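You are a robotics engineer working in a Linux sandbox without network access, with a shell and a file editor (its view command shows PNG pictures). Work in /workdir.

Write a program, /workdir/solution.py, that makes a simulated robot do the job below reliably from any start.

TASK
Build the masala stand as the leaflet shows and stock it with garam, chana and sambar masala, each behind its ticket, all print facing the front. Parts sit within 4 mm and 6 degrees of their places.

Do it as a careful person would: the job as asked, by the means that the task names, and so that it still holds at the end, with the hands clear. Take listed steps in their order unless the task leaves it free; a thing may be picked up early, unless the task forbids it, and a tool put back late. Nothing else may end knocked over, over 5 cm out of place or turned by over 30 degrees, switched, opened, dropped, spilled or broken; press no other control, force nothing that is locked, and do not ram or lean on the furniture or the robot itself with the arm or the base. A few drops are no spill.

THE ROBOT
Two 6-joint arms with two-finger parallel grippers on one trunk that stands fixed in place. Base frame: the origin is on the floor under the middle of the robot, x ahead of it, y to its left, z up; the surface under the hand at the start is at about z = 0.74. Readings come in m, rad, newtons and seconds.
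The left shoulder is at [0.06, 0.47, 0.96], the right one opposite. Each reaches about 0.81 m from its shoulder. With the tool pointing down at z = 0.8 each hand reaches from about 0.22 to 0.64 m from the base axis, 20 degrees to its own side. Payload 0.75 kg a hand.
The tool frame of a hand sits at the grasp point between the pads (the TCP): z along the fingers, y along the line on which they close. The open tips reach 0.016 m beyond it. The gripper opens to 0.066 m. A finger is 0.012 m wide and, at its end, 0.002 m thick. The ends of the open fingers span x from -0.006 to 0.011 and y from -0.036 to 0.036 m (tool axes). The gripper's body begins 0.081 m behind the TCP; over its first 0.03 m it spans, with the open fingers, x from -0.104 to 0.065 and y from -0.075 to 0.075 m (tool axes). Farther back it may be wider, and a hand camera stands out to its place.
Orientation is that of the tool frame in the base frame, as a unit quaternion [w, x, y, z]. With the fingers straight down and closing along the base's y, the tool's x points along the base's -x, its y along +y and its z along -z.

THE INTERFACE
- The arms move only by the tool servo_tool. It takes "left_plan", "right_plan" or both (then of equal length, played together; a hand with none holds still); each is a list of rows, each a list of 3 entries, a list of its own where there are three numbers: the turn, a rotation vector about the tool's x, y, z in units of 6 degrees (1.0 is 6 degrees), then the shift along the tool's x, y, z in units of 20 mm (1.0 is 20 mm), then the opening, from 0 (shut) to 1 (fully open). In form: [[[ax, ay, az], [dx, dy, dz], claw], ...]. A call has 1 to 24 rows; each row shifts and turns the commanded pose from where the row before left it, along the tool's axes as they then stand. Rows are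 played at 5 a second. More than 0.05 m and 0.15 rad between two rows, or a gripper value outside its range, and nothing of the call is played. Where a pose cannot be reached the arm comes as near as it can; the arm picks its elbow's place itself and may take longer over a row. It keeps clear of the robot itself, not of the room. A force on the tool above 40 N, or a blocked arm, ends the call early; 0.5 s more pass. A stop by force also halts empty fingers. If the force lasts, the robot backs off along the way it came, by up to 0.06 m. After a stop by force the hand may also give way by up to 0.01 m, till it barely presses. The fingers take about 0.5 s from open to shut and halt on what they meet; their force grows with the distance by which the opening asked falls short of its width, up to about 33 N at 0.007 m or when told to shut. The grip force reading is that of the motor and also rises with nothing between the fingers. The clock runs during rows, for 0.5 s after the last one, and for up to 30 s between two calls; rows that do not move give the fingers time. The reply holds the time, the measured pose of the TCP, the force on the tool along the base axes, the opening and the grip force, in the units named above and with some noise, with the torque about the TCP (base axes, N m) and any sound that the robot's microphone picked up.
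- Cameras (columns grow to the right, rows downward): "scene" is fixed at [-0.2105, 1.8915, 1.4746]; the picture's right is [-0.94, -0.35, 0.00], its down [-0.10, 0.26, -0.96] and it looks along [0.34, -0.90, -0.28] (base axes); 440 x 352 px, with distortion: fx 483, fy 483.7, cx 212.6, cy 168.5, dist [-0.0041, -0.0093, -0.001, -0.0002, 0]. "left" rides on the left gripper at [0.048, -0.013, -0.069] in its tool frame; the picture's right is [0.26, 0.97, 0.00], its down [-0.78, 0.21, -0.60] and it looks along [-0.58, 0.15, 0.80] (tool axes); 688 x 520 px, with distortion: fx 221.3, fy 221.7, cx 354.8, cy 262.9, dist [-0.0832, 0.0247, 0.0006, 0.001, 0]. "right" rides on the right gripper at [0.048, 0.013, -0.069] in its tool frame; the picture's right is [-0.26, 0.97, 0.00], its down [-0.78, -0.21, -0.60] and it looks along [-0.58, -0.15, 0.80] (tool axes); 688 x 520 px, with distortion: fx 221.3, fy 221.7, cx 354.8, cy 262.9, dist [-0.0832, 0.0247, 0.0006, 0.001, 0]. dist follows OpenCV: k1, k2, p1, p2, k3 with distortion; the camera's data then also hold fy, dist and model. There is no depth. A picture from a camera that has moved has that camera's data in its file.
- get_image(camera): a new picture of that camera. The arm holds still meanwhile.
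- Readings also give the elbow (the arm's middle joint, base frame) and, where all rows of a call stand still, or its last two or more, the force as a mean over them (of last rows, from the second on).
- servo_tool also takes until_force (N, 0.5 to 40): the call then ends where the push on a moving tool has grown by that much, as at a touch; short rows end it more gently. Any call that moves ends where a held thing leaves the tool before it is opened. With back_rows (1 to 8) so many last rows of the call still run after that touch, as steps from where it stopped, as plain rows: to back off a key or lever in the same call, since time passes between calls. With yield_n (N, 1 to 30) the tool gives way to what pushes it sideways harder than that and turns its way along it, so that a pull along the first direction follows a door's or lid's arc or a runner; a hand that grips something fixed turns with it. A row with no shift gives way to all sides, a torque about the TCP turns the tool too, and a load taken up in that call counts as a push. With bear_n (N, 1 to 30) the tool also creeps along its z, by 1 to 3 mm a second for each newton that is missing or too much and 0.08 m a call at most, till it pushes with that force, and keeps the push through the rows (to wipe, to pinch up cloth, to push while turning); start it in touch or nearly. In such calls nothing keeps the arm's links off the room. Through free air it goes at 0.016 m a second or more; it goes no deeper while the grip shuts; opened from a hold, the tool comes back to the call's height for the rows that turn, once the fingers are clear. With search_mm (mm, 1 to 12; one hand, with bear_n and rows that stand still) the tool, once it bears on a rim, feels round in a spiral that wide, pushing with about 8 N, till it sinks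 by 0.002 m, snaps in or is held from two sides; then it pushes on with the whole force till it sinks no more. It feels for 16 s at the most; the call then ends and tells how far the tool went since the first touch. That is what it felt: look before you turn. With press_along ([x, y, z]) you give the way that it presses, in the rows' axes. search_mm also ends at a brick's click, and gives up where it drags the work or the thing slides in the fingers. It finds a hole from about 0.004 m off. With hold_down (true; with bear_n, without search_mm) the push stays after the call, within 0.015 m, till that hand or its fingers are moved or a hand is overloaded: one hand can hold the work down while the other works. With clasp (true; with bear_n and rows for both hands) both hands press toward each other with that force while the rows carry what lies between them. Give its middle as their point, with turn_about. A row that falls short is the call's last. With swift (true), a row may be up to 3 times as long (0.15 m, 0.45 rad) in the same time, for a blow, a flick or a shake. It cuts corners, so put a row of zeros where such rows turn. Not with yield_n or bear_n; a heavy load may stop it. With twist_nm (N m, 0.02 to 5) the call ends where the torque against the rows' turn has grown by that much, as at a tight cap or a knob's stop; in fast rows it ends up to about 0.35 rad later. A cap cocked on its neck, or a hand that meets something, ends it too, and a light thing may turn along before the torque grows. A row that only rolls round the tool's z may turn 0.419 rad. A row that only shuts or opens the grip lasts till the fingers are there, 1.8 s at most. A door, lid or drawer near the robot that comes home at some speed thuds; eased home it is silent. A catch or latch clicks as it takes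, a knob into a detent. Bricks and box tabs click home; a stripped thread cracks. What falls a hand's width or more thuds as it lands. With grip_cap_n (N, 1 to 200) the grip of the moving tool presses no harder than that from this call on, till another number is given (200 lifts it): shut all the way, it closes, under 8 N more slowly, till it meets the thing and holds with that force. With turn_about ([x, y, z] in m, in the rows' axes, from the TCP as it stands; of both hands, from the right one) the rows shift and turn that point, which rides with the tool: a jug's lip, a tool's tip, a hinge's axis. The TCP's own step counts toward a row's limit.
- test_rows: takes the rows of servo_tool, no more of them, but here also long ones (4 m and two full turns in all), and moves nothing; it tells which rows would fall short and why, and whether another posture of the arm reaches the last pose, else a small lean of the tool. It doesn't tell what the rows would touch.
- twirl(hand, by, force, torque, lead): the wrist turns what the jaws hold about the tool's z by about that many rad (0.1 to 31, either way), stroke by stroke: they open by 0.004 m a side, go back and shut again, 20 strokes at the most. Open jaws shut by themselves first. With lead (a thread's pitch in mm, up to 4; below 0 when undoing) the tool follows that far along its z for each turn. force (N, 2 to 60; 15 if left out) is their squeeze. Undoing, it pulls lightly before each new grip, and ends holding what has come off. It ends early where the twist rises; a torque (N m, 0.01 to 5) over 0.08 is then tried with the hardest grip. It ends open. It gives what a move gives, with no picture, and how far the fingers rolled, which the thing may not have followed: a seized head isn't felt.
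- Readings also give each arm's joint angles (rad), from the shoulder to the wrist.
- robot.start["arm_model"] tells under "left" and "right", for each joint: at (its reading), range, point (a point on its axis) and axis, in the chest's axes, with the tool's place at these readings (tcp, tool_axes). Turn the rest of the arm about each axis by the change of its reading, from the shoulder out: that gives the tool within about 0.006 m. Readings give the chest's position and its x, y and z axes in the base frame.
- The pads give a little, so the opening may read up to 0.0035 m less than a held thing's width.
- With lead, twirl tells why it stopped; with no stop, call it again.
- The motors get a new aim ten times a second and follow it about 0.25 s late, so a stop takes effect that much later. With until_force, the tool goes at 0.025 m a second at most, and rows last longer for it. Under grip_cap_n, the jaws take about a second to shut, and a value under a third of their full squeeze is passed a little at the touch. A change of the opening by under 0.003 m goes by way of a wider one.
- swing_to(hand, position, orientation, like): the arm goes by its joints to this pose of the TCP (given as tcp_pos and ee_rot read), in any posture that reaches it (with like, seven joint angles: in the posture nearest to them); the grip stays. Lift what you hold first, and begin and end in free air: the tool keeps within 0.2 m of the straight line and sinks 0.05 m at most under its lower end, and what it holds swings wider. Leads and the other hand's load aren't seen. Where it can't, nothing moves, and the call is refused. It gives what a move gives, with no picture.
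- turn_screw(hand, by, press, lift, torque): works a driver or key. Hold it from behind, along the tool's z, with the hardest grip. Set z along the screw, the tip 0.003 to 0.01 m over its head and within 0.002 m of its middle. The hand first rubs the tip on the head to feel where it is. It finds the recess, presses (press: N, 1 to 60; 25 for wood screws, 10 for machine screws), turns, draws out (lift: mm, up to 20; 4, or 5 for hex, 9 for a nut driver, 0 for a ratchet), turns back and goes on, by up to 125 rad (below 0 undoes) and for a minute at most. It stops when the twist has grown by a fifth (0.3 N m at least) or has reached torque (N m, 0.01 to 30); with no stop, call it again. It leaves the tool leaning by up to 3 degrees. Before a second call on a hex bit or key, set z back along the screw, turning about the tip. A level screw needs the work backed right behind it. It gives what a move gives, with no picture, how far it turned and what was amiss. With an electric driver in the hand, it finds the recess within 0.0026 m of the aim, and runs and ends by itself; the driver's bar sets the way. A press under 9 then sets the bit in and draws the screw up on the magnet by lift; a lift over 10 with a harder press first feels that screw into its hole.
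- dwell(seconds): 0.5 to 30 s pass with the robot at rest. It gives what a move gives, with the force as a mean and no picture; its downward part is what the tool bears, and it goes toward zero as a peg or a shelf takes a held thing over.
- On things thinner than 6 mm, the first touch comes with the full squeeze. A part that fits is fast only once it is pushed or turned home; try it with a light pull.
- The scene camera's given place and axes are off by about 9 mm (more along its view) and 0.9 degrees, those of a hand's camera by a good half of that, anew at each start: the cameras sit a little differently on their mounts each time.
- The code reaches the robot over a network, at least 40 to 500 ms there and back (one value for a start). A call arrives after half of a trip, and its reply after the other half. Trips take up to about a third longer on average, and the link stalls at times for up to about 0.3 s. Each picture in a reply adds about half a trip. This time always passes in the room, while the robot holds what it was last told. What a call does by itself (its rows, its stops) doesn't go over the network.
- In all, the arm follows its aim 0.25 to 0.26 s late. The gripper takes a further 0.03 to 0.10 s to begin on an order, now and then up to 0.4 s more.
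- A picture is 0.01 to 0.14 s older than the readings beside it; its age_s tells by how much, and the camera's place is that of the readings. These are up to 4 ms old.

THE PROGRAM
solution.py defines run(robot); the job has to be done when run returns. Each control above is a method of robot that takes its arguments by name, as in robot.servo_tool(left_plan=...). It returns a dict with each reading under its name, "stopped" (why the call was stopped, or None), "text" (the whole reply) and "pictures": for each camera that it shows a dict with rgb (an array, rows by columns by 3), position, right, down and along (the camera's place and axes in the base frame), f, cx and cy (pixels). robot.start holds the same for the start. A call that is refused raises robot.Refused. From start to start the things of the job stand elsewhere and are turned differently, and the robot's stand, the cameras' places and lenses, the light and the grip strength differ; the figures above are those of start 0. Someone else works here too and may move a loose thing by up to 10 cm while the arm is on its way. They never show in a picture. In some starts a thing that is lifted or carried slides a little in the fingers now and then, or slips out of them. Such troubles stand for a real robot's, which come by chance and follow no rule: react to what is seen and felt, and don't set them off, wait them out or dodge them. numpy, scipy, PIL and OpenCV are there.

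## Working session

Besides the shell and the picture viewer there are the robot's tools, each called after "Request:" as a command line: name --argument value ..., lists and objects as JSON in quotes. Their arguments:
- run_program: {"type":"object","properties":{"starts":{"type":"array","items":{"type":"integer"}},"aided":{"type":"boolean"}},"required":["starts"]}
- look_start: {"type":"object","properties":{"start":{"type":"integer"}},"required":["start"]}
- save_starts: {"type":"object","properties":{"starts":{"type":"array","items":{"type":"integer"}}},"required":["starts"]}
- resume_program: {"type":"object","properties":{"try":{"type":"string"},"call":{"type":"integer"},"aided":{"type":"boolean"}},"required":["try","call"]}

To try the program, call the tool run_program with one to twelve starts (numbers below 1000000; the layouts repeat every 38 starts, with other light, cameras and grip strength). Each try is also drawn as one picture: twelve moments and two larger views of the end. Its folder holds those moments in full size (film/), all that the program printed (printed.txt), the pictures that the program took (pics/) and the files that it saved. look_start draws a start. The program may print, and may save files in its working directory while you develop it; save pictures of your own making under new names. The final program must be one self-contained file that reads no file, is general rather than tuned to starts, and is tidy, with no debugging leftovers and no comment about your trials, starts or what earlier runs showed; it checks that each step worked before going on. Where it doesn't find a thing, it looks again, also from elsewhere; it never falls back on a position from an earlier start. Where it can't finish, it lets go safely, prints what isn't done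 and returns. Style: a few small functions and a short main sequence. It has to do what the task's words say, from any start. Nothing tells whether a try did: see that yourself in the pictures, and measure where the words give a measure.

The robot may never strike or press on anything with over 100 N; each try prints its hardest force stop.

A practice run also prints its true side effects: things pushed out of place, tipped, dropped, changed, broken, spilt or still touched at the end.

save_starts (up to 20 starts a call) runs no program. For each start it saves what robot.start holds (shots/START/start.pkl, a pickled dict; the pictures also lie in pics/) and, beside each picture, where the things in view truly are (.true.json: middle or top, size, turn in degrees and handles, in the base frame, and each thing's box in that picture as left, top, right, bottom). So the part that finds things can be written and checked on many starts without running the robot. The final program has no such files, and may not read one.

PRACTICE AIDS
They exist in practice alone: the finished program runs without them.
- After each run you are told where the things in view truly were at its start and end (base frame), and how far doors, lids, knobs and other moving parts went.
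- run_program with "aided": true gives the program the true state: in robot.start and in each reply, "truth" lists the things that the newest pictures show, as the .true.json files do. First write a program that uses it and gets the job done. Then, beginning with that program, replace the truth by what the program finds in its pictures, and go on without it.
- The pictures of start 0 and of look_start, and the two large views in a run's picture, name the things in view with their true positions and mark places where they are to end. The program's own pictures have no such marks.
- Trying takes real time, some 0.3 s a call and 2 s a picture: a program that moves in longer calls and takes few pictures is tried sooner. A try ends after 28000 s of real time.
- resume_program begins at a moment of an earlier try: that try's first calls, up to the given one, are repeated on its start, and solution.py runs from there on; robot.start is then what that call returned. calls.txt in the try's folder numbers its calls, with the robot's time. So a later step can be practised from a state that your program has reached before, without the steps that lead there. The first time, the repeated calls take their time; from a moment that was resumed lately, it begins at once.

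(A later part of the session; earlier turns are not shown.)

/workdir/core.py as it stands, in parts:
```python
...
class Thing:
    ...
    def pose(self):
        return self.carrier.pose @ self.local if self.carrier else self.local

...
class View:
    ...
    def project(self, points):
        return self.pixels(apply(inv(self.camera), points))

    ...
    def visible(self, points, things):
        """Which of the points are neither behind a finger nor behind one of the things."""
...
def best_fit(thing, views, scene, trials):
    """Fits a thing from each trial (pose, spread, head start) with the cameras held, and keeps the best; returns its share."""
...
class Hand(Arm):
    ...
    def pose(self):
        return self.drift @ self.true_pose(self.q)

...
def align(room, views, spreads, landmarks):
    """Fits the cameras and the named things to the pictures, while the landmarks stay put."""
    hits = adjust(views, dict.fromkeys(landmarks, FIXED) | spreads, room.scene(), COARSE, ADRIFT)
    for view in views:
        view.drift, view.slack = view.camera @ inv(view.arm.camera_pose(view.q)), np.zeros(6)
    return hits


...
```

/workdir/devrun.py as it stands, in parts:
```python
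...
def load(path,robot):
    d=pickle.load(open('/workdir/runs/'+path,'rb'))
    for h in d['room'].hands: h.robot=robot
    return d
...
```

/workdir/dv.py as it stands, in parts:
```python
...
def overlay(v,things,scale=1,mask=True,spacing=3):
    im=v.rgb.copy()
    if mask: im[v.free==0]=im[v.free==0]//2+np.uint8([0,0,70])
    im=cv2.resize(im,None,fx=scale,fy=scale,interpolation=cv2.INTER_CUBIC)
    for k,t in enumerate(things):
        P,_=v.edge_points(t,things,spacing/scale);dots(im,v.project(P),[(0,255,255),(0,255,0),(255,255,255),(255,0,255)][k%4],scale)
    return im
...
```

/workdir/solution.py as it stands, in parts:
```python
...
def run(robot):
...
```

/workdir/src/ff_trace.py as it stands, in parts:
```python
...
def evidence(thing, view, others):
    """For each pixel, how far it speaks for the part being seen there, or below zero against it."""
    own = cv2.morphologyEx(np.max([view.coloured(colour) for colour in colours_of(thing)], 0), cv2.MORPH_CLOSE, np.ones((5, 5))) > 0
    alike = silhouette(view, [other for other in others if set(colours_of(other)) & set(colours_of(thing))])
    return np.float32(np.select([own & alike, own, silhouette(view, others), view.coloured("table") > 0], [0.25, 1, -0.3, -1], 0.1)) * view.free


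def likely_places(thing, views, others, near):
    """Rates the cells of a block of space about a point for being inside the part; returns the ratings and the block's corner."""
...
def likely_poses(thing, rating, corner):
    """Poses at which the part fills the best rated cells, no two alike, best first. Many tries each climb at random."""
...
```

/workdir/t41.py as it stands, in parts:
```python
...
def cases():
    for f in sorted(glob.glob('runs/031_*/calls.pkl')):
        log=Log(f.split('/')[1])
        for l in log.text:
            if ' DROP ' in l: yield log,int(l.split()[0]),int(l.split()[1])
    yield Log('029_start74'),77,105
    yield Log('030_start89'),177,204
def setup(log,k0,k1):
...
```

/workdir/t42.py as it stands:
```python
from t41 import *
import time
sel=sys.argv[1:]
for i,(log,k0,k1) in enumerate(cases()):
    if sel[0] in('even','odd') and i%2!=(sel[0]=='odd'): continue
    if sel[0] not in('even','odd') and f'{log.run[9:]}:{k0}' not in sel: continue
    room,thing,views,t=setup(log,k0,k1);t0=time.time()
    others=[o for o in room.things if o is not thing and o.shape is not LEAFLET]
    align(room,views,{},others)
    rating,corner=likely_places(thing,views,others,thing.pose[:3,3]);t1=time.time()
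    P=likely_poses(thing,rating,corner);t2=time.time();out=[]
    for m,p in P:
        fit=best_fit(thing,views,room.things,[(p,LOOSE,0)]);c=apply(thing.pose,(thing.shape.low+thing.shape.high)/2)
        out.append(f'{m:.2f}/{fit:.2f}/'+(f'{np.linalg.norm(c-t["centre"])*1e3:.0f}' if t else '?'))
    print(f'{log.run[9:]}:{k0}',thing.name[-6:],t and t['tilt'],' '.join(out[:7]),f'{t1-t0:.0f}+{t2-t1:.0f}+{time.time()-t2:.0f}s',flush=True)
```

```bash
cd /workdir; cat src/k_*.py src/l_*.py src/m_*.py src/y_*.py
```

```text
# ---------------------------------------------------------------- watching

ADRIFT = spread(2.5, 2.5, 0.5, 0.5)
IN_GRIP = np.r_[0.003, 0.0004, 0.003, np.array([0.2, 3, 0.2]) * DEG]
IN_RACK = spread(0.5, 0.1, 0.7, 0.5)
COARSE = (8, 6, 4, 3, 2, 1.5)


def landmarks_for(room, hands, doubtful=None):
    """The resting things near these hands, without one that is in doubt and what rides on it."""
    return [thing for thing in room.things if thing.carrier not in room.hands and thing.shape is not LEAFLET and not thing.rides(doubtful)
            and any(np.linalg.norm((thing.pose - hand.pose @ hand.mount)[:3, 3]) < 0.6 for hand in hands)]


def align(room, views, spreads, landmarks):
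    """Fits the cameras and the named things to the pictures, while the landmarks stay put."""
    hits = adjust(views, dict.fromkeys(landmarks, FIXED) | spreads, room.scene(), COARSE, ADRIFT)
    for view in views:
        view.drift, view.slack = view.camera @ inv(view.arm.camera_pose(view.q)), np.zeros(6)
    return hits


def second_guess(room, thing, views, freedom, span):
    """Keeps the pose of a thing unless a wider search finds one that fits clearly better; returns how well it fits."""
    others = scan(thing, views, room.scene(), span, span / 8, np.arange(-24, 25, 3) * DEG, 5)[:2]
    return best_fit(thing, views, room.scene(), [(thing.pose, FIXED, 0.16 / (1 + len(views)) + 0.03)] + [(pose, freedom, 0) for pose in others])


def squared(local):
    """The pose of a part in the hand, once the pads have brought it into their middle."""
    normal = local[:3, 1] * np.sign(local[1, 1])
    local = PAD @ from_vector(np.r_[0, 0, 0, Rotation.align_vectors([(0, 1, 0)], [normal])[0].as_rotvec()]) @ inv(PAD) @ local
    return shift(y=-local[1, 3]) @ local


def observe(room, hands, spreads=None, landmarks=None):
    """Takes a picture with each hand, and fits the hands, their loads and the named things to them."""
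    views = [hand.look() for hand in hands]
    loads = [hand.held for hand in hands if hand.held]
    for thing in loads:
        thing.local = squared(thing.local)
    hits = align(room, views, dict.fromkeys(loads, IN_GRIP) | (spreads or {}), landmarks or landmarks_for(room, hands))
    note("observe", views=views, room=room, hits=hits)
    for thing in loads:
        before = thing.local
        fit = second_guess(room, thing, views, IN_GRIP, 0.016)
        note("slid", before=before, thing=thing, fit=fit)
    return hits


def leeway(thing):
    """What may have shifted about a part that rests somewhere."""
    if not thing.carrier:
        return {thing: ON_TABLE}
    return {thing: IN_RACK} | leeway(thing.carrier)


def check_place(room, hands, thing):
    """Looks whether a resting part, or what it rests in, is still where it was."""
    lowest, before = [*leeway(thing)][-1], thing.pose
    observe(room, hands, leeway(thing))
    fit = second_guess(room, lowest, [hand.view for hand in hands], ON_TABLE, 0.024)
    note(f"place {thing.name} {fit:.2f}", error=to_vector(inv(before) @ thing.pose))
    if fit < 0.42:
        raise Trouble(f"the {lowest.name} is not where it was", lowest)
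    if np.linalg.norm(thing.pose[:3, 3] - before[:3, 3]) > 0.008:
        raise Trouble(f"the {lowest.name} has shifted")


def find_again(room, thing):
    """Looks from above for a thing that has been moved."""
    views = [view for hand in room.hands if not hand.held for view in views_of(room, hand, thing.pose[:3, 3])]
    align(room, views, {}, [other for other in room.things if not other.rides(thing) and other.carrier not in room.hands and other.shape is not LEAFLET])
    before = thing.pose
    found = relocate(thing, views, room.things)
    note(f"relocated {thing.name} {found}", error=to_vector(inv(before) @ thing.pose), views_all=views)
    if not found:
        raise Trouble(f"the {thing.name} is not to be seen", thing)
    if thing.shape in PRINTS:
        read_print(room, thing, views)


def send_witness(room, hand, lowest):
    """Sends the other hand to where its camera sees the held part go down to this pose."""
    thing, other = hand.held, room.other(hand)
    low = Thing(thing.name, thing.shape, shift(z=0.01) @ lowest)
    later = [Thing("hand", *solid) for solid in hand.solids(hand.solve(low.pose @ inv(thing.local)), hand.width)]
    scene = [each for each in room.things if each is not thing] + later
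    around = Obstacles(room.fixtures + room.things + later + hand.body())
    score, q = vantage(other, low, scene, around, lambda *sight: min(clearness(*sight), 2.5))
    note(f"witness {score:.2f}")
    if q is not other.q:
        room.travel(other, q)


# ---------------------------------------------------------------- handling parts

HAND_ROOM = Shape(brick(170, 170, 1))


def firmest(thing):
    """The hardest that a part may be squeezed, by one hand or by both together."""
    return 26 if thing.shape is BOX else FULL_SQUEEZE


def take(hand, thing, squeeze):
    """Shuts the fingers on a part, which they bring into their middle."""
    hand.grip(0, squeeze)
    if abs(hand.width + 0.001 - thickness(thing.shape)) > 0.003:
        raise Trouble(f"the fingers did not close on the {thing.name} (opening {hand.width / MM:.0f} mm)", thing)
    local = inv(hand.pose) @ thing.pose
    if thing.shape is POST and abs(local[1, 0]) > abs(local[1, 1]):
        local = local @ turn(2, np.pi / 2)
    if thing.carrier is None or isinstance(thing.carrier, Thing):
        thing.rested = thing.carrier, thing.local
    thing.carrier, thing.local, hand.held = hand, squared(local), thing


def climb(room, hand, tool, load, least):
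    """How far above this tool pose the hand gets its load clear of what is around, as far as it can reach up."""
    around = room.obstacles(hand, [load[0]], alone=True)
    rise = least
    while rise < 0.16 and not around.clear([(load[0].shape, shift(z=rise) @ tool @ load[1])], 0.025) \
            and np.isfinite(hand.strain(shift(z=rise + 0.01) @ tool, 0.5)):
        rise += 0.01
    return rise


def reach_for(room, hand, thing, grasp, opening):
    """Brings the open fingers around a resting part."""
    hand.grip(opening)
    room.travel(hand, hand.solve(thing.pose @ grasp @ BACK_OFF))
    check_place(room, [hand], thing)
    for back in (0.03, 0.022, 0):
        hand.glide(thing.pose @ grasp @ shift(z=-back), 0.008)
    check_place(room, [hand], thing)
    if np.linalg.norm((inv(thing.pose @ grasp) @ hand.pose)[:3, 3]) > 0.002:
        hand.glide(thing.pose @ grasp)
    note("at grasp", error=to_vector(inv(thing.pose @ grasp) @ hand.pose))


def ease_out(hand, rack):
    """Draws a ticket out of its slot, swaying it and leaning it toward the rack's middle so that it does not jam."""
    start = hand.held.pose
    lean = -(inv(start) @ rack.pose)[1, 3] / 0.04 / 0.095
    poses = [start @ shift(0, 0.0015 * (-1) ** (k // 2), z) @ turn(0, lean * (z + 0.003)) for k, z in enumerate(np.linspace(0, 0.014, 12))]
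    hand.follow(hand.solve(inv(hand.drift) @ np.array(poses) @ inv(hand.held.local)), free=False)


def came_along(room, hand, rack, hung):
    """Whether wood shows in place of the table just where the rack would be if it hung on the held part."""
    observe(room, [hand], landmarks=landmarks_for(room, [hand], rack))
    view, line = hand.view, np.linspace(-0.9, 0.9, 15)
    eye = view.camera[:3, 3]
    rays = apply(hand.held.pose @ hung, block(line, line, [1]) / MM * rack.shape.high) - eye
    ground = eye + rays * (TABLE - eye[2]) / rays[:, 2:].clip(None, -0.01)
    wood = sample(view.coloured("wood"), view.project(ground))[view.visible(ground, room.scene())]
    note(f"rack {wood.sum() / (len(wood) + 10):.2f} {len(wood)}")
    return wood.sum() > 0.36 * (len(wood) + 10)


def pick(room, hand, thing, station, grasp):
    """Takes up a resting part. If its rack comes along, both are put back."""
    opening, rack = station.access(hand, grasp).opening, thing.carrier
    reach_for(room, hand, thing, grasp, opening)
    take(hand, thing, firmest(thing))
    low, rise = hand.pose, climb(room, hand, hand.pose, (thing, thing.local), station.rise)
    hung = rack and inv(thing.pose) @ rack.pose
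    if rack and rack.shape is TICKET_RACK:
        ease_out(hand, rack)
    hand.glide(shift(z=rise) @ low)
    if rack and rack.name in RACKED and came_along(room, hand, rack, hung):
        hand.glide(shift(z=0.002) @ low, 0.005, free=False)
        let_go(room, hand, opening, rack)
        thing.local = thing.rested[1]
        raise Trouble(f"the {rack.name} came along", rack)


def swing(room, box, hand, grasp, way):
    """Pinches one end of a box lightly, and slides it round on the table."""
    reach_for(room, hand, box, grasp, FULL_WIDTH)
    hand.grip(0, 10)
    note("hooked", error=to_vector(inv(box.pose @ grasp) @ hand.pose))
    hand.follow(hand.solve(inv(hand.drift) @ box.pose @ way[1:] @ grasp), free=False)
    note("swung", error=to_vector(inv(box.pose @ way[-1] @ grasp) @ hand.pose))
    box.local = box.pose @ way[-1]
    hand.grip(FULL_WIDTH)
    hand.glide(hand.pose @ BACK_OFF)
    find_again(room, box)


def carry(room, hand, station):
    thing = hand.held
    tool = station.pose @ inv(thing.local)
    room.travel(hand, hand.solve(shift(z=climb(room, hand, tool, (thing, thing.local), station.rise)) @ tool))


def let_go(room, hand, opening, carrier):
    thing = hand.held
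    thing.put(thing.pose, carrier)
    hand.held = None
    hand.grip(opening)
    hand.glide(hand.pose @ BACK_OFF)


def set_down(room, hand, station):
    """Stands the held part on the table."""
    thing = hand.held
    opening = station.access(hand, inv(thing.local), least=0.001).opening
    carry(room, hand, station)
    observe(room, [hand])
    hand.glide(shift(z=0.015) @ station.pose @ inv(thing.local))
    hand.glide(shift(z=-0.004) @ station.pose @ inv(thing.local), 0.005, free=False)
    note("down", error=to_vector(inv(station.pose) @ thing.pose))
    let_go(room, hand, opening, None)
    thing.local = planar(*place_of(thing.pose))
    observe(room, [hand], leeway(thing))
    note("set", error=to_vector(inv(station.pose) @ thing.pose))


def hand_over(room, giver, grasp):
    """Passes the held part to the other hand, which takes it in this grasp."""
    thing, taker = giver.held, room.other(giver)
    pose = meeting(room, thing, {giver: inv(thing.local), taker: grasp})
    room.travel(giver, giver.solve(pose @ inv(thing.local)))
    observe(room, [giver])
    taker.grip(thickness(thing.shape) + 0.024)
    room.travel(taker, taker.solve(thing.pose @ grasp @ BACK_OFF))
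    for last in (BACK_OFF, np.eye(4), np.eye(4)):
        taker.glide(thing.pose @ grasp @ last)
        observe(room, [taker], landmarks=[thing])
        note("meet", error=to_vector(inv(thing.pose @ grasp @ last) @ taker.pose))
    giver.grip(0, firmest(thing) / 2)
    take(taker, thing, firmest(thing) / 2)
    giver.held = None
    giver.grip(thickness(thing.shape) + 0.024)
    taker.grip(0, firmest(thing))
    giver.glide(giver.pose @ BACK_OFF)


def bring(room, things, stations, loose=()):
    """Gets one of these parts into a hand that can set it on one of its stations, moving loose parts if need be; returns hand and station."""
    for _ in range(12):
        held = [thing for thing in things if thing.carrier in room.hands]
        best = cheapest(plan(room, thing, stations(thing), () if held else loose) for thing in held or things)
        note(f"plan {best.cost:.1f} " + best.thing.name + " " + "".join(hand.name[0] for hand, _ in best.chain) + "".join(" !" + thing.name for thing in best.blockers), chain=best.chain)
        if not best.chain and not held:
            best = cheapest([best] + [plan_swing(room, thing, loose) for thing in things if thing.shape is BOX and not thing.carrier])
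        if best.blockers:
            zones = [(HAND_ROOM, planar(*apply(tool, (0, 0, -back))[:2], 0)) for tool in best.tools for back in (0, 0.12, 0.24)]
            persist(room, park, best.blockers[0], zones)
        elif isinstance(best, Swing):
            swing(room, best.thing, best.hand, best.grasp, best.way)
        elif best.source:
            pick(room, best.chain[0][0], best.thing, best.source, best.chain[0][1])
        elif len(best.chain) > 1:
            hand_over(room, best.chain[0][0], best.chain[1][1])
        elif best.chain:
            return best.chain[0][0], best.target
        elif held and loose:
            park(room, held[0])
        else:
            break
    raise Trouble(f"no way is found to bring the {things[0].name}")


def park(room, thing, zones=(), loose=(), place=None):
    """Stands a part aside, off the zones, till it is due on the base at this place."""
    place = place_of(room.base.pose) if place is None else place
    set_down(room, *bring(room, [thing], lambda _: parking(room, thing, list(zones), place), loose))


def pull(room, hand, wall, grasp, way):
    """Pinches a wall of the base and slides the base along the way, for as long as the grip holds and nothing is in the way."""
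    base, opening, lag = room.base, wall[3] * MM + 0.02, np.zeros(3)
    hand.grip(opening)
    room.travel(hand, hand.solve(shift(z=0.05) @ base.pose @ grasp))
    check_place(room, [hand], base)
    hand.glide(shift(z=0.012) @ base.pose @ grasp)
    check_place(room, [hand], base)
    hand.glide(shift(z=-0.004) @ base.pose @ grasp, 0.004, free=False)
    hand.grip(0)
    for last, place in zip([place_of(base.pose), *way], [*way, way[-1]]):
        goal, start, before = planar(*place) @ grasp, hand.pose, base.pose
        places = np.array([place_of(before), place_of(planar(*place) @ inv(planar(*last)) @ before)])
        gaps = [base_gap(places, thing) for thing in room.things if thing is not base and not thing.carrier]
        if any(then < min(0, now - 0.001) for now, then in gaps):
            note("in the way")
            break
        stopped = hand.glide(shift(*lag) @ shift(z=-0.003) @ goal, 0.006, free=False)
        base.local = planar(*place_of(hand.pose @ inv(start) @ before))
        observe(room, [hand], leeway(base))
        second_guess(room, base, [hand.view], ON_TABLE, 0.024)
        lag = (lag + 0.5 * (goal - base.pose @ grasp)[:3, 3] * (1, 1, 0)).clip(-0.025, 0.025)
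        note("pulled", error=to_vector(inv(planar(*place)) @ base.pose))
        if stopped or hand.width < 0.006 or np.linalg.norm((hand.pose - base.pose @ grasp)[:2, 3]) > 0.015:
            break
    hand.glide(hand.pose, free=False)
    hand.grip(opening)
    hand.glide(shift(z=0.05) @ hand.pose)
    find_again(room, base)


# ---------------------------------------------------------------- seating parts

def sweep(hand, goal, height, size):
    """Lowers the held part from this height to its goal, swaying it so that it finds its way in."""
    phase = np.arange(1, 23) / 22 * 2 * np.pi
    sways = size * np.c_[0.8 * np.sin(phase), np.sin(3 * phase)]
    poses = [goal @ shift(x, y, z) @ inv(hand.held.local) for (x, y), z in zip(sways, np.interp(phase, (0, 1, 5), (height, height, 0)))]
    hand.follow(hand.solve(inv(hand.drift) @ np.array(poses)), free=False)


def watch_seat(room, seat):
    observe(room, room.hands, {seat.bearer.part: spread(0.5, 0, 0, 0.2)} if seat.bearer else {}, room.base.group(room.things))


def hover(room, hand, seat):
    """Holds the part just over its seat, as exactly as the pictures tell."""
    thing = hand.held
    goal = lambda: seat.goal(room.base, thing.pose) @ shift(x=seat.aside + seat.lead)
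    for _ in range(3):
        for height in (seat.depth + 0.013, seat.depth + 0.007):
            hand.glide(goal() @ shift(z=height) @ inv(thing.local), 0.004)
        watch_seat(room, seat)
        error = to_vector(inv(goal()) @ thing.pose)
        note("hover", error=error)
        if np.abs(error[:2]).max() < 0.0017 and np.abs(error[3:]).max() < 1.5 * DEG:
            return


def sink(room, hand, seat, floor):
    """Lowers the held part to this height over its seat in short steps, swaying it where it catches; returns whether it got there."""
    thing, stuck, bias = hand.held, 0, np.zeros(3)
    offset = lambda: to_vector(inv(seat.goal(room.base, thing.pose)) @ thing.pose)
    while stuck < 5:
        height = offset()[2]
        target = np.array([(seat.aside + seat.lead) * (height > seat.depth - 0.008), 0,
                           max(height - (0.007 if stuck else 0.009), floor - (0.001 if floor else 0.003))])
        goal = seat.goal(room.base, thing.pose) @ shift(*target - bias)
        if stuck:
            sweep(hand, goal, height + 0.001 - target[2], 0.002 + 0.0005 * stuck)
        else:
            hand.glide(goal @ inv(thing.local), 0.003, free=False)
        note("sweep" if stuck else "down", error=offset(), bias=bias)
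        stuck = stuck + 1 if offset()[2] > height - 0.003 else 0
        miss = offset()[:3] - target
        bias = (bias + 0.5 * (miss - miss.clip(-0.001, 0.001)) * (1, 1, not stuck)).clip(-0.004, 0.004)
        if stuck or offset()[2] < floor + 0.002:
            watch_seat(room, seat)
            note("stuck" if stuck else "there", error=offset())
            if abs(offset()[4]) > 6 * DEG:
                break
            if offset()[2] < floor + (0.002 if floor else 0.0045):
                return True
    seat.aside = np.clip(seat.aside + 0.0015 * np.sign(offset()[4]), -0.003, 0.003)
    return False


def lower(room, hand, seat):
    """Lowers the held part into its seat, or else lifts it out again."""
    hover(room, hand, seat)
    high = hand.pose
    if not all(sink(room, hand, seat, floor) for floor in [seat.depth - 0.012] * (seat.shape is BOX) + [seat.drop]):
        hand.glide(shift(z=high[2, 3] + seat.rise - seat.depth - hand.pose[2, 3]) @ hand.pose)
        raise Trouble(f"the {hand.held.name} does not go in")


def check_seated(room, seat, thing):
    """Looks where a part that was let go has come to rest."""
    observe(room, room.hands, landmarks=[other for other in room.base.group(room.things) if other is not thing])
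    goal = seat.goal(room.base, thing.pose)
    loose = spread(3, 3, 3, 3)
    trials = [(goal, spread(1.5, 0, 0, 1), 0.1), (goal, loose, 0), (thing.pose, loose, 0)]
    fit = best_fit(thing, [hand.view for hand in room.hands], room.scene(), trials)
    middle = shift(z=thing.shape.high[2] / 2)
    error = to_vector(inv(goal @ middle) @ thing.pose @ middle)
    note(f"left {fit:.2f}", error=error)
    if fit < 0.4 or np.linalg.norm(error[:3]) > 0.0038 or np.linalg.norm(error[3:]) > 5.5 * DEG:
        raise Trouble(f"the {thing.name} does not sit in its place")


def fill(room, seat):
    """Brings a part to its seat and sets it in."""
    taken = [other.part for step in room.steps for other in step]
    spare = [thing for thing in room.named(seat.name) if thing not in taken]
    hand, station = bring(room, [thing for thing in spare if thing.carrier is room.base] or spare, lambda thing: seat.stations(room, thing), room.loose())
    thing, opening = hand.held, station.access(hand, inv(hand.held.local), least=0.001).opening
    carry(room, hand, station)
    send_witness(room, hand, station.pose)
    check_place(room, room.hands, room.base)
    note("above", error=to_vector(inv(seat.goal(room.base, thing.pose)) @ thing.pose))
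    lower(room, hand, seat)
    let_go(room, hand, opening, room.base)
    check_seated(room, seat, thing)
    seat.part = thing


# ---------------------------------------------------------------- the job

def recover(room, thing):
    """Draws empty hands back from what they are near, and looks for a thing that has gone astray."""
    for hand in room.hands:
        if not hand.held and not room.obstacles(hand).clear(hand.solids(hand.q, hand.width), 0.02):
            hand.grip(min(max(hand.opening, hand.width + 0.02), FULL_WIDTH))
            hand.glide(hand.pose @ BACK_OFF)
    if thing and thing.carrier not in room.hands:
        if not thing.carrier and thing.pose[2, 3] > TABLE + 0.001:
            thing.carrier, thing.local = thing.rested
        find_again(room, [*leeway(thing)][-1])


def persist(room, step, *arguments):
    """Does a step, and starts it over after a fresh look when something goes wrong."""
    trouble = None
    for _ in range(5):
        try:
            if trouble:
                recover(room, trouble.thing)
            return step(room, *arguments)
        except Trouble as newest:
            note("TROUBLE " + str(newest))
            trouble = newest
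    raise trouble


def place_base(room):
    """Draws the base to where the arms reach all its seats, clearing its way first."""
    for _ in range(6):
        choice = stretch_at(room, place_of(room.base.pose)) > EASY_REACH + 0.015 and choose_pull(room)
        note(f"stretch {stretch_at(room, place_of(room.base.pose))[0]:.3f}")
        if not choice:
            return
        hand, wall, grasp, way, loose = choice
        note(f"pull {hand.name} {wall} to {way[-1].round(3).tolist()} {stretch_at(room, way[-1])[0]:.3f} {[thing.name for thing in loose]}")
        for thing in loose:
            persist(room, park, thing, [(BASE, planar(*place)) for place in way[::-3]], (), way[-1])
        pull(room, hand, wall, grasp, way)


def gather(room):
    """Stands nearer those boxes that could not be fetched past the stocked stand."""
    for box in room.named(*LANES):
        later, goals = foresee(room, box, place_of(room.base.pose))
        if not plan(later, box, goals).chain and not plan_swing(later, box).hand:
            note("gather")
            persist(room, park, box, (), room.loose())


def build(room):
    for step in room.steps:
        for seat in sorted(step, key=lambda seat: -farthest(room, seat, place_of(room.base.pose)[None])[0]):
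            if not seat.part:
                note("seat", seat=seat)
                persist(room, fill, seat)


def withdraw(room):
    """Sets down what the hands still hold, and takes them clear."""
    for hand in sorted(room.hands, key=lambda hand: not hand.held):
        try:
            if hand.held:
                persist(room, park, hand.held)
            persist(room, Room.rest, hand)
        except (Trouble, hand.robot.Refused) as trouble:
            print(f"The {hand.name} hand is not clear: {trouble}.")


def run(robot):
    room = Room(robot)
    note("start", room=room)
    try:
        for step in (survey, place_base, gather, build):
            persist(room, step)
    except (Trouble, robot.Refused) as trouble:
        missing = [seat.name for step in room.steps for seat in step if not seat.part]
        print(f"Stopped because {trouble}. Not in place: {', '.join(missing)}.")
    withdraw(room)
def note(*words, **more):
    NOTE(*words, **more)


def NOTE(*words, **more):
    pass
```

```bash
cd /workdir; cat devrun.py drive_full.py dig.sh lines.sh; cat dv.py | head -80
```

```text
"""dev wrapper: records every call, so that runs can be replayed offline"""
import pickle,time,numpy as np,traceback
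np.set_printoptions(precision=1,suppress=True,linewidth=200)
class Rec:
    def __init__(s,robot): s._r=robot;s.start=robot.start;s.Refused=robot.Refused;s.log=[('start',{},robot.start)]
    def __getattr__(s,n):
        def call(**k):
            r=getattr(s._r,n)(**k);s.log.append((n,k,{a:b for a,b in r.items() if a!='pictures'}))
            if r.get('stopped') or heard(r): print(len(s.log)-1,'!!',r.get('stopped'),heard(r),flush=True)
            return r
        return call
    def truth(s): return next(r['truth'] for n,k,r in s.log[::-1] if r.get('truth'))
    def save(s,name='calls.pkl'): pickle.dump(s.log,open(name,'wb'))
def dump(room,name,**more):
    rs=[h.robot for h in room.hands]
    for h in room.hands: h.robot=None
    for v in more.get('views',[]):
        for k in('edge_distance','hsv','smooth'): v.__dict__.pop(k,None)
    pickle.dump(dict(room=room,**more),open(name,'wb'))
    for h,r in zip(room.hands,rs): h.robot=r
def against(room,truth):
    """errors against truth after removing the planar gauge"""
    P=np.array([t['centre'][:2] for t in truth]);A=np.array([t.pose[:2,3] for t in room.things]);Q=A[np.linalg.norm(P[:,None]-A,axis=2).argmin(1)]
    p,q=P-P.mean(0),Q-Q.mean(0);a=np.arctan2((q[:,0]*p[:,1]-q[:,1]*p[:,0]).sum(),(p*q).sum());R=np.array([[np.cos(a),-np.sin(a)],[np.sin(a),np.cos(a)]])
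    return 'gauge %s %.1f mrad, worst %.1f mm'%((P.mean(0)-Q.mean(0))*1e3,a*1e3,np.linalg.norm(q@R.T-p,axis=1).max()*1e3)
def load(path,robot):
    d=pickle.load(open('/workdir/runs/'+path,'rb'))
    for h in d['room'].hands: h.robot=robot
    return d
import core,cv2,os
from core import MM,DEG
def fmt(e): return ' '.join(f'{x:.1f}' for x in e[:3]*1e3)+' | '+' '.join(f'{x:.1f}' for x in e[3:]/DEG)
def watch(room,pics=True):
    """prints notes, saves overlays"""
    import dv;n=[0];t0=time.time();known=[]
    def NOTE(what,views=(),hits=None,error=None,chain=None,seat=None,before=None,thing=None,fit=None,views_all=None,bias=None,**k):
        robot=room.hands[0].robot;s=f'{len(robot.log)-1:3d} {what}'
        if what=='slid':
            if np.abs(before-thing.local).max()<1e-4: return
            s+=f' {thing.name} {fit:.2f} '+fmt(core.to_vector(core.inv(thing.pivot)@core.inv(before)@thing.local@thing.pivot))
        if seat:
            TRUEWORD[0]=seat.name.split()[-1];s=f'{len(robot.log)-1:3d} ==== {seat.name} {seat.local[:2,3]*1e3} t={time.time()-t0:.0f}';keep(room,f'k{len(robot.log)-1}')
        if views_all is not None and what!='surveyed':
            for k,view in enumerate(views_all): cv2.imwrite(f'r{len(robot.log)-1:04d}_{k}.jpg',dv.overlay(view,room.things,1,False,6)[::-1,::-1,::-1])
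        if views: n[0]+=1;s=f'{len(robot.log)-1:3d} o{n[0]}'
        for view in views:
            if pics: cv2.imwrite(f'o{n[0]:03d}{view.arm.name[0]}.jpg',dv.overlay(view,room.things,1,False,6)[::-1,::-1,::-1])
            d=core.to_vector(core.inv(view.arm.true_pose(view.q))@view.arm.pose)*1e3
            s+=f' {view.arm.name[0]} d{np.linalg.norm(d[:3]):.0f}/{np.linalg.norm(d[3:]):.0f}'
        if hits: s+=' '+' '.join(f'{t.name[:4]}{"*"*(t.carrier in room.hands)}:{core.share(h):.2f}/{len(h)}' for t,h in hits.items() if t.carrier in room.hands or t.name=='base' and len(h)>20 or len(h)>40 and core.share(h)<.45)
        if error is not None: s+=' '+fmt(error)
        if bias is not None: s+=' b '+fmt(np.r_[bias,0,0,0]).split('|')[0]
        if what=='surveyed' or what.startswith('stretch'): keep(room,f'k{len(robot.log)-1}')
        if chain: s+=' '+' '.join(f'({(g@core.PAD)[0,3]*1e3:.0f},{(g@core.PAD)[2,3]*1e3:.0f},{np.degrees(np.arccos(-g[2,2])):.0f},cam{"up" if g[2,0]>0 else "dn"})' for h,g in chain)
        if error is not None: s+=' '+' '.join(f'{h.name[0]}:w{h.width*1e3:.1f} F'+','.join(f'{x:.0f}' for x in h.force) for h in room.hands if h.held or h.opening==0)
        if what.split()[0] in('hover','left','stuck') and robot.log[-1][2].get('truth'): s+='  TRUE '+true_rel(robot,TRUEWORD[0])
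        if what.startswith('TROUBLE'): s+=' || '+' '.join(str(r['stopped'])+str(heard(r)) for _,_,r in robot.log[-3:] if r.get('stopped') or heard(r))
        print(s,flush=True)
    core.NOTE=NOTE
TRUEWORD=['divider']
def resume_survey(s,robot):
    import dv;d=dv.redone.__wrapped__(s) if hasattr(dv.redone,'__wrapped__') else dv.redone(s);room=d['room'];dv.furnish(room,s)
    for h in room.hands: h.robot=robot;h.drift=np.eye(4)
    return room
def keep(room,name):
    passes,room.passes=room.passes,{}
    saved=[(h.robot,h.reply,h.view) for h in room.hands]
    for h in room.hands:
        h.robot=None;h.reply=None;h.view=None
    names={id(v):k for k,v in vars(core).items() if isinstance(v,core.Shape)}
    class P(pickle.Pickler):
        def persistent_id(s,o): return names.get(id(o)) if isinstance(o,core.Shape) else None
    P(open(name+'.pkl','wb')).dump(room);room.passes=passes
    for h,r in zip(room.hands,saved): h.robot,h.reply,h.view=r
def fetch(path,robot):
    class U(pickle.Unpickler):
        def persistent_load(s,k): return getattr(core,k)
    room=U(open('/workdir/runs/'+path+'.pkl','rb')).load()
    for h in room.hands: h.robot=robot
    return room
def heard(r): return [l for l in r['text'].split('\n') if any(w in l for w in('went','sound','click','thud','hear','micro'))]
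def true_rel(robot,name,near=None):
    """true poses of things with this word in their name, in the true base's frame (mm)"""
    T=robot.truth();b=next((t for t in T if 'stand base' in t['name']),None)
    if b is None: return 'no base in truth'
    B=core.inv(core.planar(*b['centre'][:2],b['yaw']*DEG));out=[]
    for t in T:
        p=core.apply(B,t['centre'])*1e3
        if name in t['name'] and abs(p[0])<170 and abs(p[1])<135: out.append(f"{t['name'].split()[-1]}({p[0]:.0f},{p[1]:.0f}) foot {t['foot_top_z'][0]*1e3-740:.0f} top {t['foot_top_z'][1]*1e3-740:.0f} yaw {(t['yaw']-b['yaw']+180)%360-180:.0f} tilt {t['tilt']}")
    return '; '.join(out)
import sys; sys.path.insert(0,'/workdir')
import core
from devrun import *
def run(robot):
    robot=Rec(robot)
    core.NOTE=lambda what,room=None,**k: watch(room)
    try:
        core.run(robot);print('DONE')
        robot.get_image(camera='scene');print(true_rel(robot,''))
    except Exception: traceback.print_exc(file=sys.stdout)
    robot.save()
    print(' '*2500)
#!/bin/sh
# digest of a run's log: sh dig.sh RUN [from] [to]
grep -E "TROUBLE|!!|====|stretch|pull |Trace|DONE|slid|reloc|left |hooked|swung|Stopped|not clear|in the way|Error|plan .*(!|[lr][lr])|gather|fallen" runs/$1/printed.txt | awk -v a=${2:-0} -v b=${3:-99999} '($1+0>=a && $1+0<=b) || $1+0==0' | sed 's/TRUE.*//; s/||.*//; s/stopped in row//; s/; the commanded.*//' | cut -c1-110 | awk '!s[$0]++' | awk '{ if ($2=="====") printf "\n%s %s %s %s %s %s", $1,$3,$4,$5,$6,$7; else if ($2=="left") printf " => %s %s(%s,%s,%s)", $1,$3,$4,$5,$6; else printf "\n    %s", $0 }'; echo
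awk -v a=$2 -v b=$3 '$1+0>=a && $1+0<=b' runs/$1/printed.txt | grep -E "hover|stuck|down|sweep|slid|above|left|TROUBLE|!!|witness|plan|at grasp|meet" | sed -E "s/TRUE.*[ ;]([a-z]+\(${4:-[-0-9]+},[^;]*).*/T \1/; s/ [lr]:w/ w/; s/  +/ /g" | cut -c1-150
from core import *
import pickle,glob,time,re
from mont import mont
np.set_printoptions(precision=1,suppress=True,linewidth=200)
def shots(run,s):
    L=pickle.load(open(f'/workdir/runs/{run:03d}_start{s}/log.pkl','rb'));out=[];truth={}
    for e in L:
        for t in (e['r'].get('truth') or []): truth.setdefault((t['name'],tuple(np.round(t['centre'],2))),t)
        if e['kind']=='pic': out.append((e['h'],e['r']['pictures'][e['h']],r[e['h']+'_grip_width']))
        else: r=e['r']
    return out,list(truth.values())
def tpose(t): return planar(t['centre'][0],t['centre'][1],t['yaw']*DEG,t['foot_top_z'][0])
def dots(im,uv,c,scale=1,r=12):
    for u in uv: cv2.circle(im,tuple(np.round(((u+.5)*scale-.5)*16).clip(-1e5,1e5).astype(int)),r,c,-1,cv2.LINE_AA,4)
def overlay(v,things,scale=1,mask=True,spacing=3):
    im=v.rgb.copy()
    if mask: im[v.free==0]=im[v.free==0]//2+np.uint8([0,0,70])
    im=cv2.resize(im,None,fx=scale,fy=scale,interpolation=cv2.INTER_CUBIC)
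    for k,t in enumerate(things):
        P,_=v.edge_points(t,things,spacing/scale);dots(im,v.project(P),[(0,255,255),(0,255,0),(255,255,255),(255,0,255)][k%4],scale)
    return im
def calibrated(run,s,verbose=False):
  S,truth=shots(run,s)
  base=Thing('base',BASE,tpose([t for t in truth if 'base' in t['name']][0]));T0=base.pose.copy();arms=[];good=[];allv=[];walls=[]
  for h,side in (('left',1),('right',-1)):
    a=Arm(h,side);arms.append(a);W=[View(a,p,w) for hh,p,w in [x for x in S if x[0]==h][:2]];a.mount,g=fit_mount(a,W);walls.append(W)
    V=[View(a,p,w) for hh,p,w in S if hh==h][2:];allv+=V
    for v in V:
        sh,P=lock_on(base,v,[d*DEG for d in (-8,-4,0,4,8)])
        if sh>.75:
            v.slack=to_vector(inv(v.camera)@base.pose@inv(P)@v.camera);v.place();good.append(v)
  r=adjust(good,{base:np.array([1e-4,1e-4,1e-7,1e-7,1e-7,.005])},arms=arms,radii=(3,3,2,2,1.5,1.5))
  for v in allv: v.place();v.__dict__.pop('edge_distance',None)
  return arms,allv,base,truth,walls
def surveyed(s):
    d=pickle.load(open(sorted(glob.glob(f'/workdir/runs/*_start{s}/survey.pkl'))[-1],'rb'))
    for h in d['room'].hands: h.__dict__.setdefault('way',np.zeros(6))
    return d
COL=dict(garam=(255,60,60),chana=(255,220,0),sambar=(0,220,0),other=(150,100,255),base=(200,110,110),sign=(255,160,0),rail=(255,255,200))
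def chart(things,title='',k=330,extra=(),table=None):
    im=np.zeros((int(.8*k),int(1.7*k),3),np.uint8)
    px=lambda P:np.c_[(.85-P[:,1])*k,(.95-P[:,0])*k].round().astype(np.int32)
    for y in(.47,-.47): cv2.circle(im,tuple(px(np.array([[.06,y]]))[0].tolist()),int(.6*k),(50,50,90),1)
    if table is not None: cv2.polylines(im,[px(np.array([(table[0][i],table[1][j]) for i,j in((0,0),(0,1),(1,1),(1,0))]))],True,(120,120,120))
    for t in [*things,*extra]:
        c=(0,255,255) if t in extra else COL.get(t.name,(200,160,100));cv2.polylines(im,[cv2.convexHull(px(apply(t.pose,t.shape.corners)))],True,c)
        if t.name in('base','sign',*LANES): cv2.polylines(im,[px(apply(t.pose,[(0,t.shape.low[1],0),(0,t.shape.low[1]-.015,0)]))],False,c)
    cv2.putText(im,str(title),(5,18),0,.55,(255,255,255));return im

SH={'base':BASE,'divider':DIVIDER,'ticket':TICKET,'post':POST,**{k:v[0] for k,v in KINDS.items()}}
def things_of(s):
    T=[]
    for n,l,c in pickle.load(open(f'/workdir/rooms/{s}.pkl','rb'))['things']: T.append(Thing(n,SH[n],l,None if c is None else T[c]))
    return T
def redone(s):
    d=surveyed(s);r=pickle.load(open(f'/workdir/rooms/{s}.pkl','rb'));d['room'].things=things_of(s)
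    for h,g in zip(d['room'].hands,r['hands']): h.errors=g.errors
    for v,k in zip(d['views'],r['slack']): v.slack=k;v.drift=np.eye(4);v.place()
    return d
def planroom(s):
    from fake import Fake
    room=Room(Fake(s));room.things=things_of(s);room.base=room.things[0];r=pickle.load(open(f'/workdir/rooms/{s}.pkl','rb'))
    for h,g in zip(room.hands,r['hands']): h.errors,h.mount,h.white=g.errors,g.mount,g.white
    furnish(room,s);return room
def furnish(room,s):
    room.base=room.things[0];room.table=Thing('table',TABLE_TOP,pickle.load(open('/workdir/rooms/tables.pkl','rb'))[s]);room.things.append(Thing('leaflet',LEAFLET,room.table.pose@shift(.13,.395,0)))
    for t,n in zip(sorted(room.named('ticket'),key=lambda t:t.pose[0,3]),('sambar','garam','chana')): t.name=n+' ticket'
```

```bash
cd /workdir; mv src/ff_trace.py src/f_trace.py; sed -i '/^    aside = 0$/,+1d' src/j_stand.py; sh build.sh; export OMP_NUM_THREADS=1; (timeout 500 python t42.py 74:77 89:177 106:409 > o1.txt 2>&1 &  timeout 500 python t42.py 119:82 77:117 119:205 124:80 > o2.txt 2>&1; wait); cat o1.txt o2.txt | cut -c1-200 | head -30
```

```text
106:409 ticket 90 0.57/0.39/23 0.57/0.70/5 0.57/0.81/2 0.56/0.43/24 0.55/0.86/2 0.55/0.71/5 0.55/0.82/2 2+0+1s
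74:77 sign 62 0.33/0.35/15 0.33/0.26/17 0.33/0.24/14 0.33/0.27/12 0.33/0.26/12 0.33/0.24/14 0.33/0.35/10 3+0+1s
89:177 ivider 10 0.38/0.46/24 0.36/0.47/33 0.36/0.44/12 0.36/0.38/8 0.35/0.34/10 0.35/0.34/11 0.35/0.52/7 3+0+1s
119:82 ticket 90 0.75/0.38/12 0.75/0.34/7 0.74/0.27/12 0.74/0.34/15 0.74/0.39/14 0.73/0.25/17 0.73/0.39/15 2+0+1s
119:205 post 4 0.32/0.21/31 0.31/0.28/24 0.31/0.63/31 0.31/0.29/23 0.31/0.24/22 0.30/0.34/30 0.30/0.64/31 1+0+0s
124:80 ticket 77 0.78/0.45/2 0.77/0.40/2 0.77/0.36/4 0.77/0.44/8 0.76/0.42/10 0.76/0.47/3 0.76/0.45/5 2+0+1s
77:117 sambar 90 0.35/0.28/22 0.35/0.28/23 0.34/0.30/26 0.34/0.30/28 0.34/0.24/25 0.34/0.23/46 0.34/0.30/28 2+0+0s
```

```bash
cd /workdir; cat mont.py; cat > t43.py <<'E'
from t41 import *
import time
sel=sys.argv[1:];m=0
for i,(log,k0,k1) in enumerate(cases()):
    if f'{log.run[9:]}:{k0}' not in sel: continue
    room,thing,views,t=setup(log,k0,k1);t0=time.time()
    others=[o for o in room.things if o is not thing and o.shape is not LEAFLET]
    align(room,views,{},others)
    rating,corner=likely_places(thing,views,others,thing.pose[:3,3])
    P=likely_poses(thing,rating,corner)
    best_fit(thing,views,room.things,[(p,LOOSE,m_) for m_,p in P])
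    print(log.run,k0,len(views),t)
    vs=sorted(views,key=lambda v:np.linalg.norm(v.camera[:3,3]-t['centre'])+(not v.visible(t['centre'][None]+(0,0,.02),[])[0]))[:2]
    for v in vs:
        u=v.project(t['centre']).astype(int).clip(110,400)
        im=dv.overlay(v,[thing],2,False,6);e=cv2.resize(np.uint8((evidence(thing,v,others)+1)*127),None,fx=2,fy=2)
        cv2.imwrite(f'/tmp/p{m:02d}.png',im[2*u[1]-160:2*u[1]+160,2*u[0]-200:2*u[0]+200,::-1]);m+=1
        cv2.imwrite(f'/tmp/p{m:02d}.png',cv2.cvtColor(e[2*u[1]-160:2*u[1]+160,2*u[0]-200:2*u[0]+200],cv2.COLOR_GRAY2BGR));m+=1
E
export OMP_NUM_THREADS=1; rm -f /tmp/p*.png; python t43.py 74:77 89:177 119:82 77:117 2>&1 | cut -c1-330; python mont.py 4 1 /tmp/p*.png
```

```text
import sys,glob
from PIL import Image,ImageDraw
def mont(files,out,cols=3,scale=1.0,rot=True,crop=None):
    ims=[]
    for f in files:
        im=Image.open(f).convert('RGB') if isinstance(f,str) else Image.fromarray(f)
        if rot: im=im.rotate(180)
        if crop: im=im.crop(crop)
        im=im.resize((int(im.width*scale),int(im.height*scale)),Image.LANCZOS)
        if isinstance(f,str): ImageDraw.Draw(im).text((3,3),f.split('/')[-1],fill=(0,255,255))
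        ims.append(im)
    w,h=max(i.width for i in ims),max(i.height for i in ims);W=Image.new('RGB',(w*min(cols,len(ims)),h*((len(ims)+cols-1)//cols)))
    for i,im in enumerate(ims): W.paste(im,(i%cols*w,i//cols*h))
    W.save(out)
if __name__=='__main__':
    mont(sys.argv[3:],'v/a.png',int(sys.argv[1]),float(sys.argv[2]))
031_start119 82 10 {'name': 'price ticket', 'centre': array([ 0.4, -0.2,  0.8]), 'size': [0.06, 0.004, 0.042], 'yaw': -91.0, 'tilt': 90, 'foot_top_z': [0.76, 0.764]}
031_start77 117 8 {'name': 'organic sambar masala box', 'centre': array([0.4, 0.4, 0.8]), 'size': [0.08, 0.038, 0.11], 'yaw': -77.0, 'tilt': 90, 'foot_top_z': [0.74, 0.778]}
029_start74 77 10 {'name': 'header sign', 'centre': array([ 0.4, -0.1,  0.8]), 'size': [0.306, 0.024, 0.07], 'yaw': -93.0, 'tilt': 62, 'foot_top_z': [0.74, 0.794]}
030_start89 177 10 {'name': 'lane divider', 'centre': array([ 0.5, -0.3,  0.8]), 'size': [0.006, 0.17, 0.112], 'yaw': -91.0, 'tilt': 10, 'foot_top_z': [0.746, 0.874]}
```

View /workdir/v/a.png

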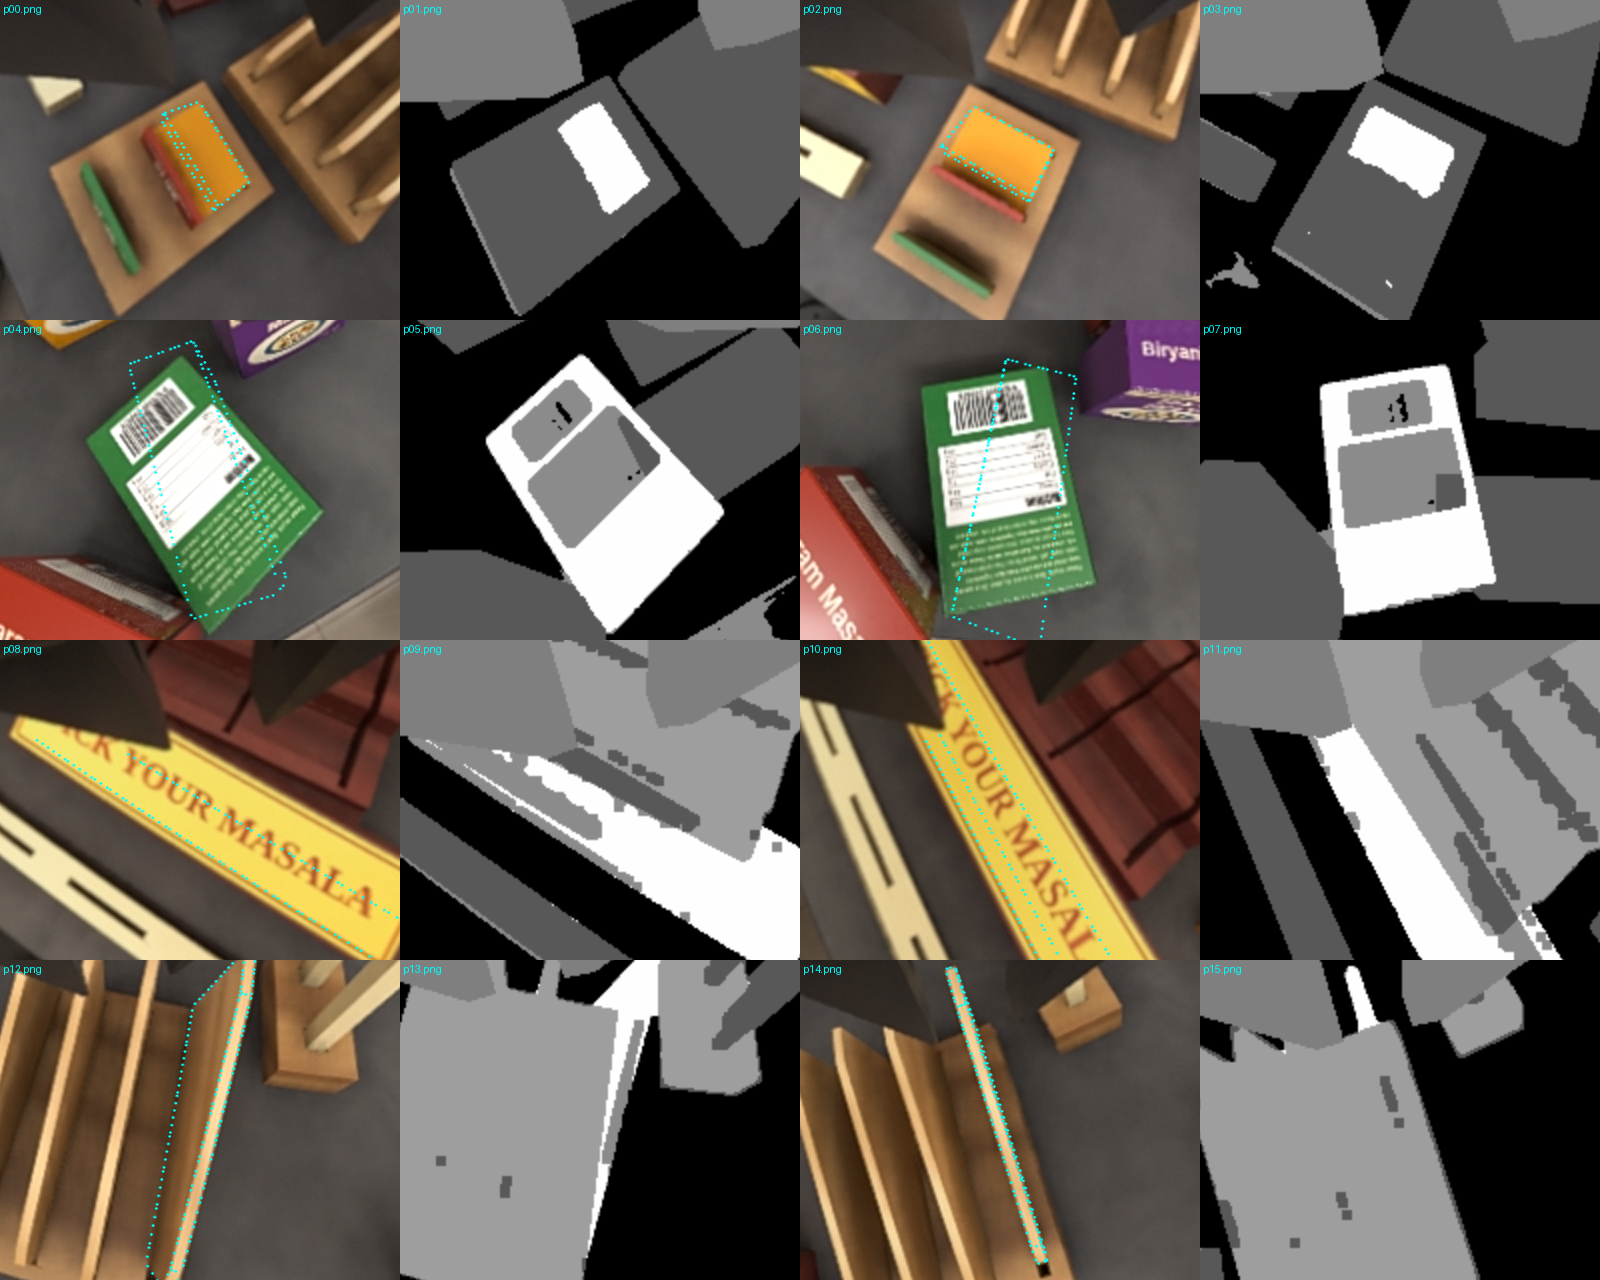

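```bash
cd /workdir; cat > t44.py <<'E'
import pickle,glob,re
for f in sorted(glob.glob('runs/0[23]*/calls.pkl')):
    if f[5:8]=='031' or f[5:8]<'021': continue
    L=pickle.load(open(f,'rb'));lifts=0;ev=[];held={'left':0,'right':0}
    for n,(name,k,r) in enumerate(L):
        if name!='servo_tool': continue
        for h in held:
            p=k.get(h+'_plan')
            if not p: continue
            w=r[h+'_grip_width']
            if p[-1][2]==0 and w>.002 and not held[h]: held[h]=w;lifts+=1
            elif p[-1][2]==0 and held[h] and w<.0015: ev.append((n,lifts,round(held[h]*1e3),round(r['time_s'])));held[h]=0
            elif p[-1][2]>0: held[h]=0
    print(f[5:-10],len(L),'grips',lifts,ev)
E
python t44.py | head -40; grep -h " slid " runs/02[89]*/printed.txt runs/030*/printed.txt | awk '{d=sqrt($(NF-6)^2+$(NF-4)^2); if (d>5) print}' | head -30
```

```text
028_start19 700 grips 22 [(548, 19, 37, 1083)]
028_start3 310 grips 9 []
028_start7 831 grips 23 []
028_start8 424 grips 9 [(124, 3, 13, 307)]
029_start39 536 grips 11 []
029_start40 331 grips 9 []
029_start51 301 grips 9 []
029_start58 107 grips 0 []
029_start68 229 grips 6 []
029_start74 295 grips 1 [(76, 1, 23, 183)]
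030_start106 674 grips 11 []
030_start112 257 grips 5 []
030_start77 1462 grips 18 []
030_start78 1385 grips 38 []
030_start89 381 grips 4 [(175, 4, 5, 376)]
030_start96 944 grips 22 [(809, 22, 65, 1765)]
599 slid garam 0.43 -10.9 0.5 -1.6 | 1.2 -8.7 -1.0
601 slid garam 0.48 -1.2 0.0 12.0 | -1.1 -7.8 0.3
604 slid garam 0.68 4.6 -0.3 11.8 | -0.9 -11.2 -0.4
617 slid garam 0.27 -14.1 -0.0 6.2 | -0.9 5.0 0.1
620 slid garam 0.44 -7.4 -0.0 7.2 | -0.1 9.5 0.1
625 slid garam 0.42 9.1 0.2 7.7 | -0.1 -14.2 0.2
663 slid garam 0.63 -9.4 -0.1 5.4 | 0.4 5.2 -0.1
681 slid garam 0.56 7.7 -0.0 -7.2 | 0.0 -4.9 -0.2
217 slid divider 0.62 -3.9 -0.5 -19.0 | -0.0 -3.0 0.5
196 slid divider 0.72 -1.3 1.0 -6.2 | -0.3 -0.9 -0.2
490 slid chana 0.79 -0.4 0.5 -6.9 | -0.4 -0.4 -0.2
346 slid divider 0.83 -7.0 0.3 -1.3 | -0.2 0.3 0.0
440 slid divider 0.56 10.4 -0.5 -0.1 | 0.3 -17.8 1.0
458 slid divider 0.74 -14.6 0.2 -18.7 | -0.1 16.4 -0.1
1346 slid post 0.79 1.2 0.0 -10.1 | -0.2 4.0 -0.1
721 slid sambar 0.47 -13.8 -0.1 -13.2 | 0.1 -7.0 0.8
728 slid sambar 0.53 -11.2 -0.1 6.3 | 0.0 -12.4 -0.7
```

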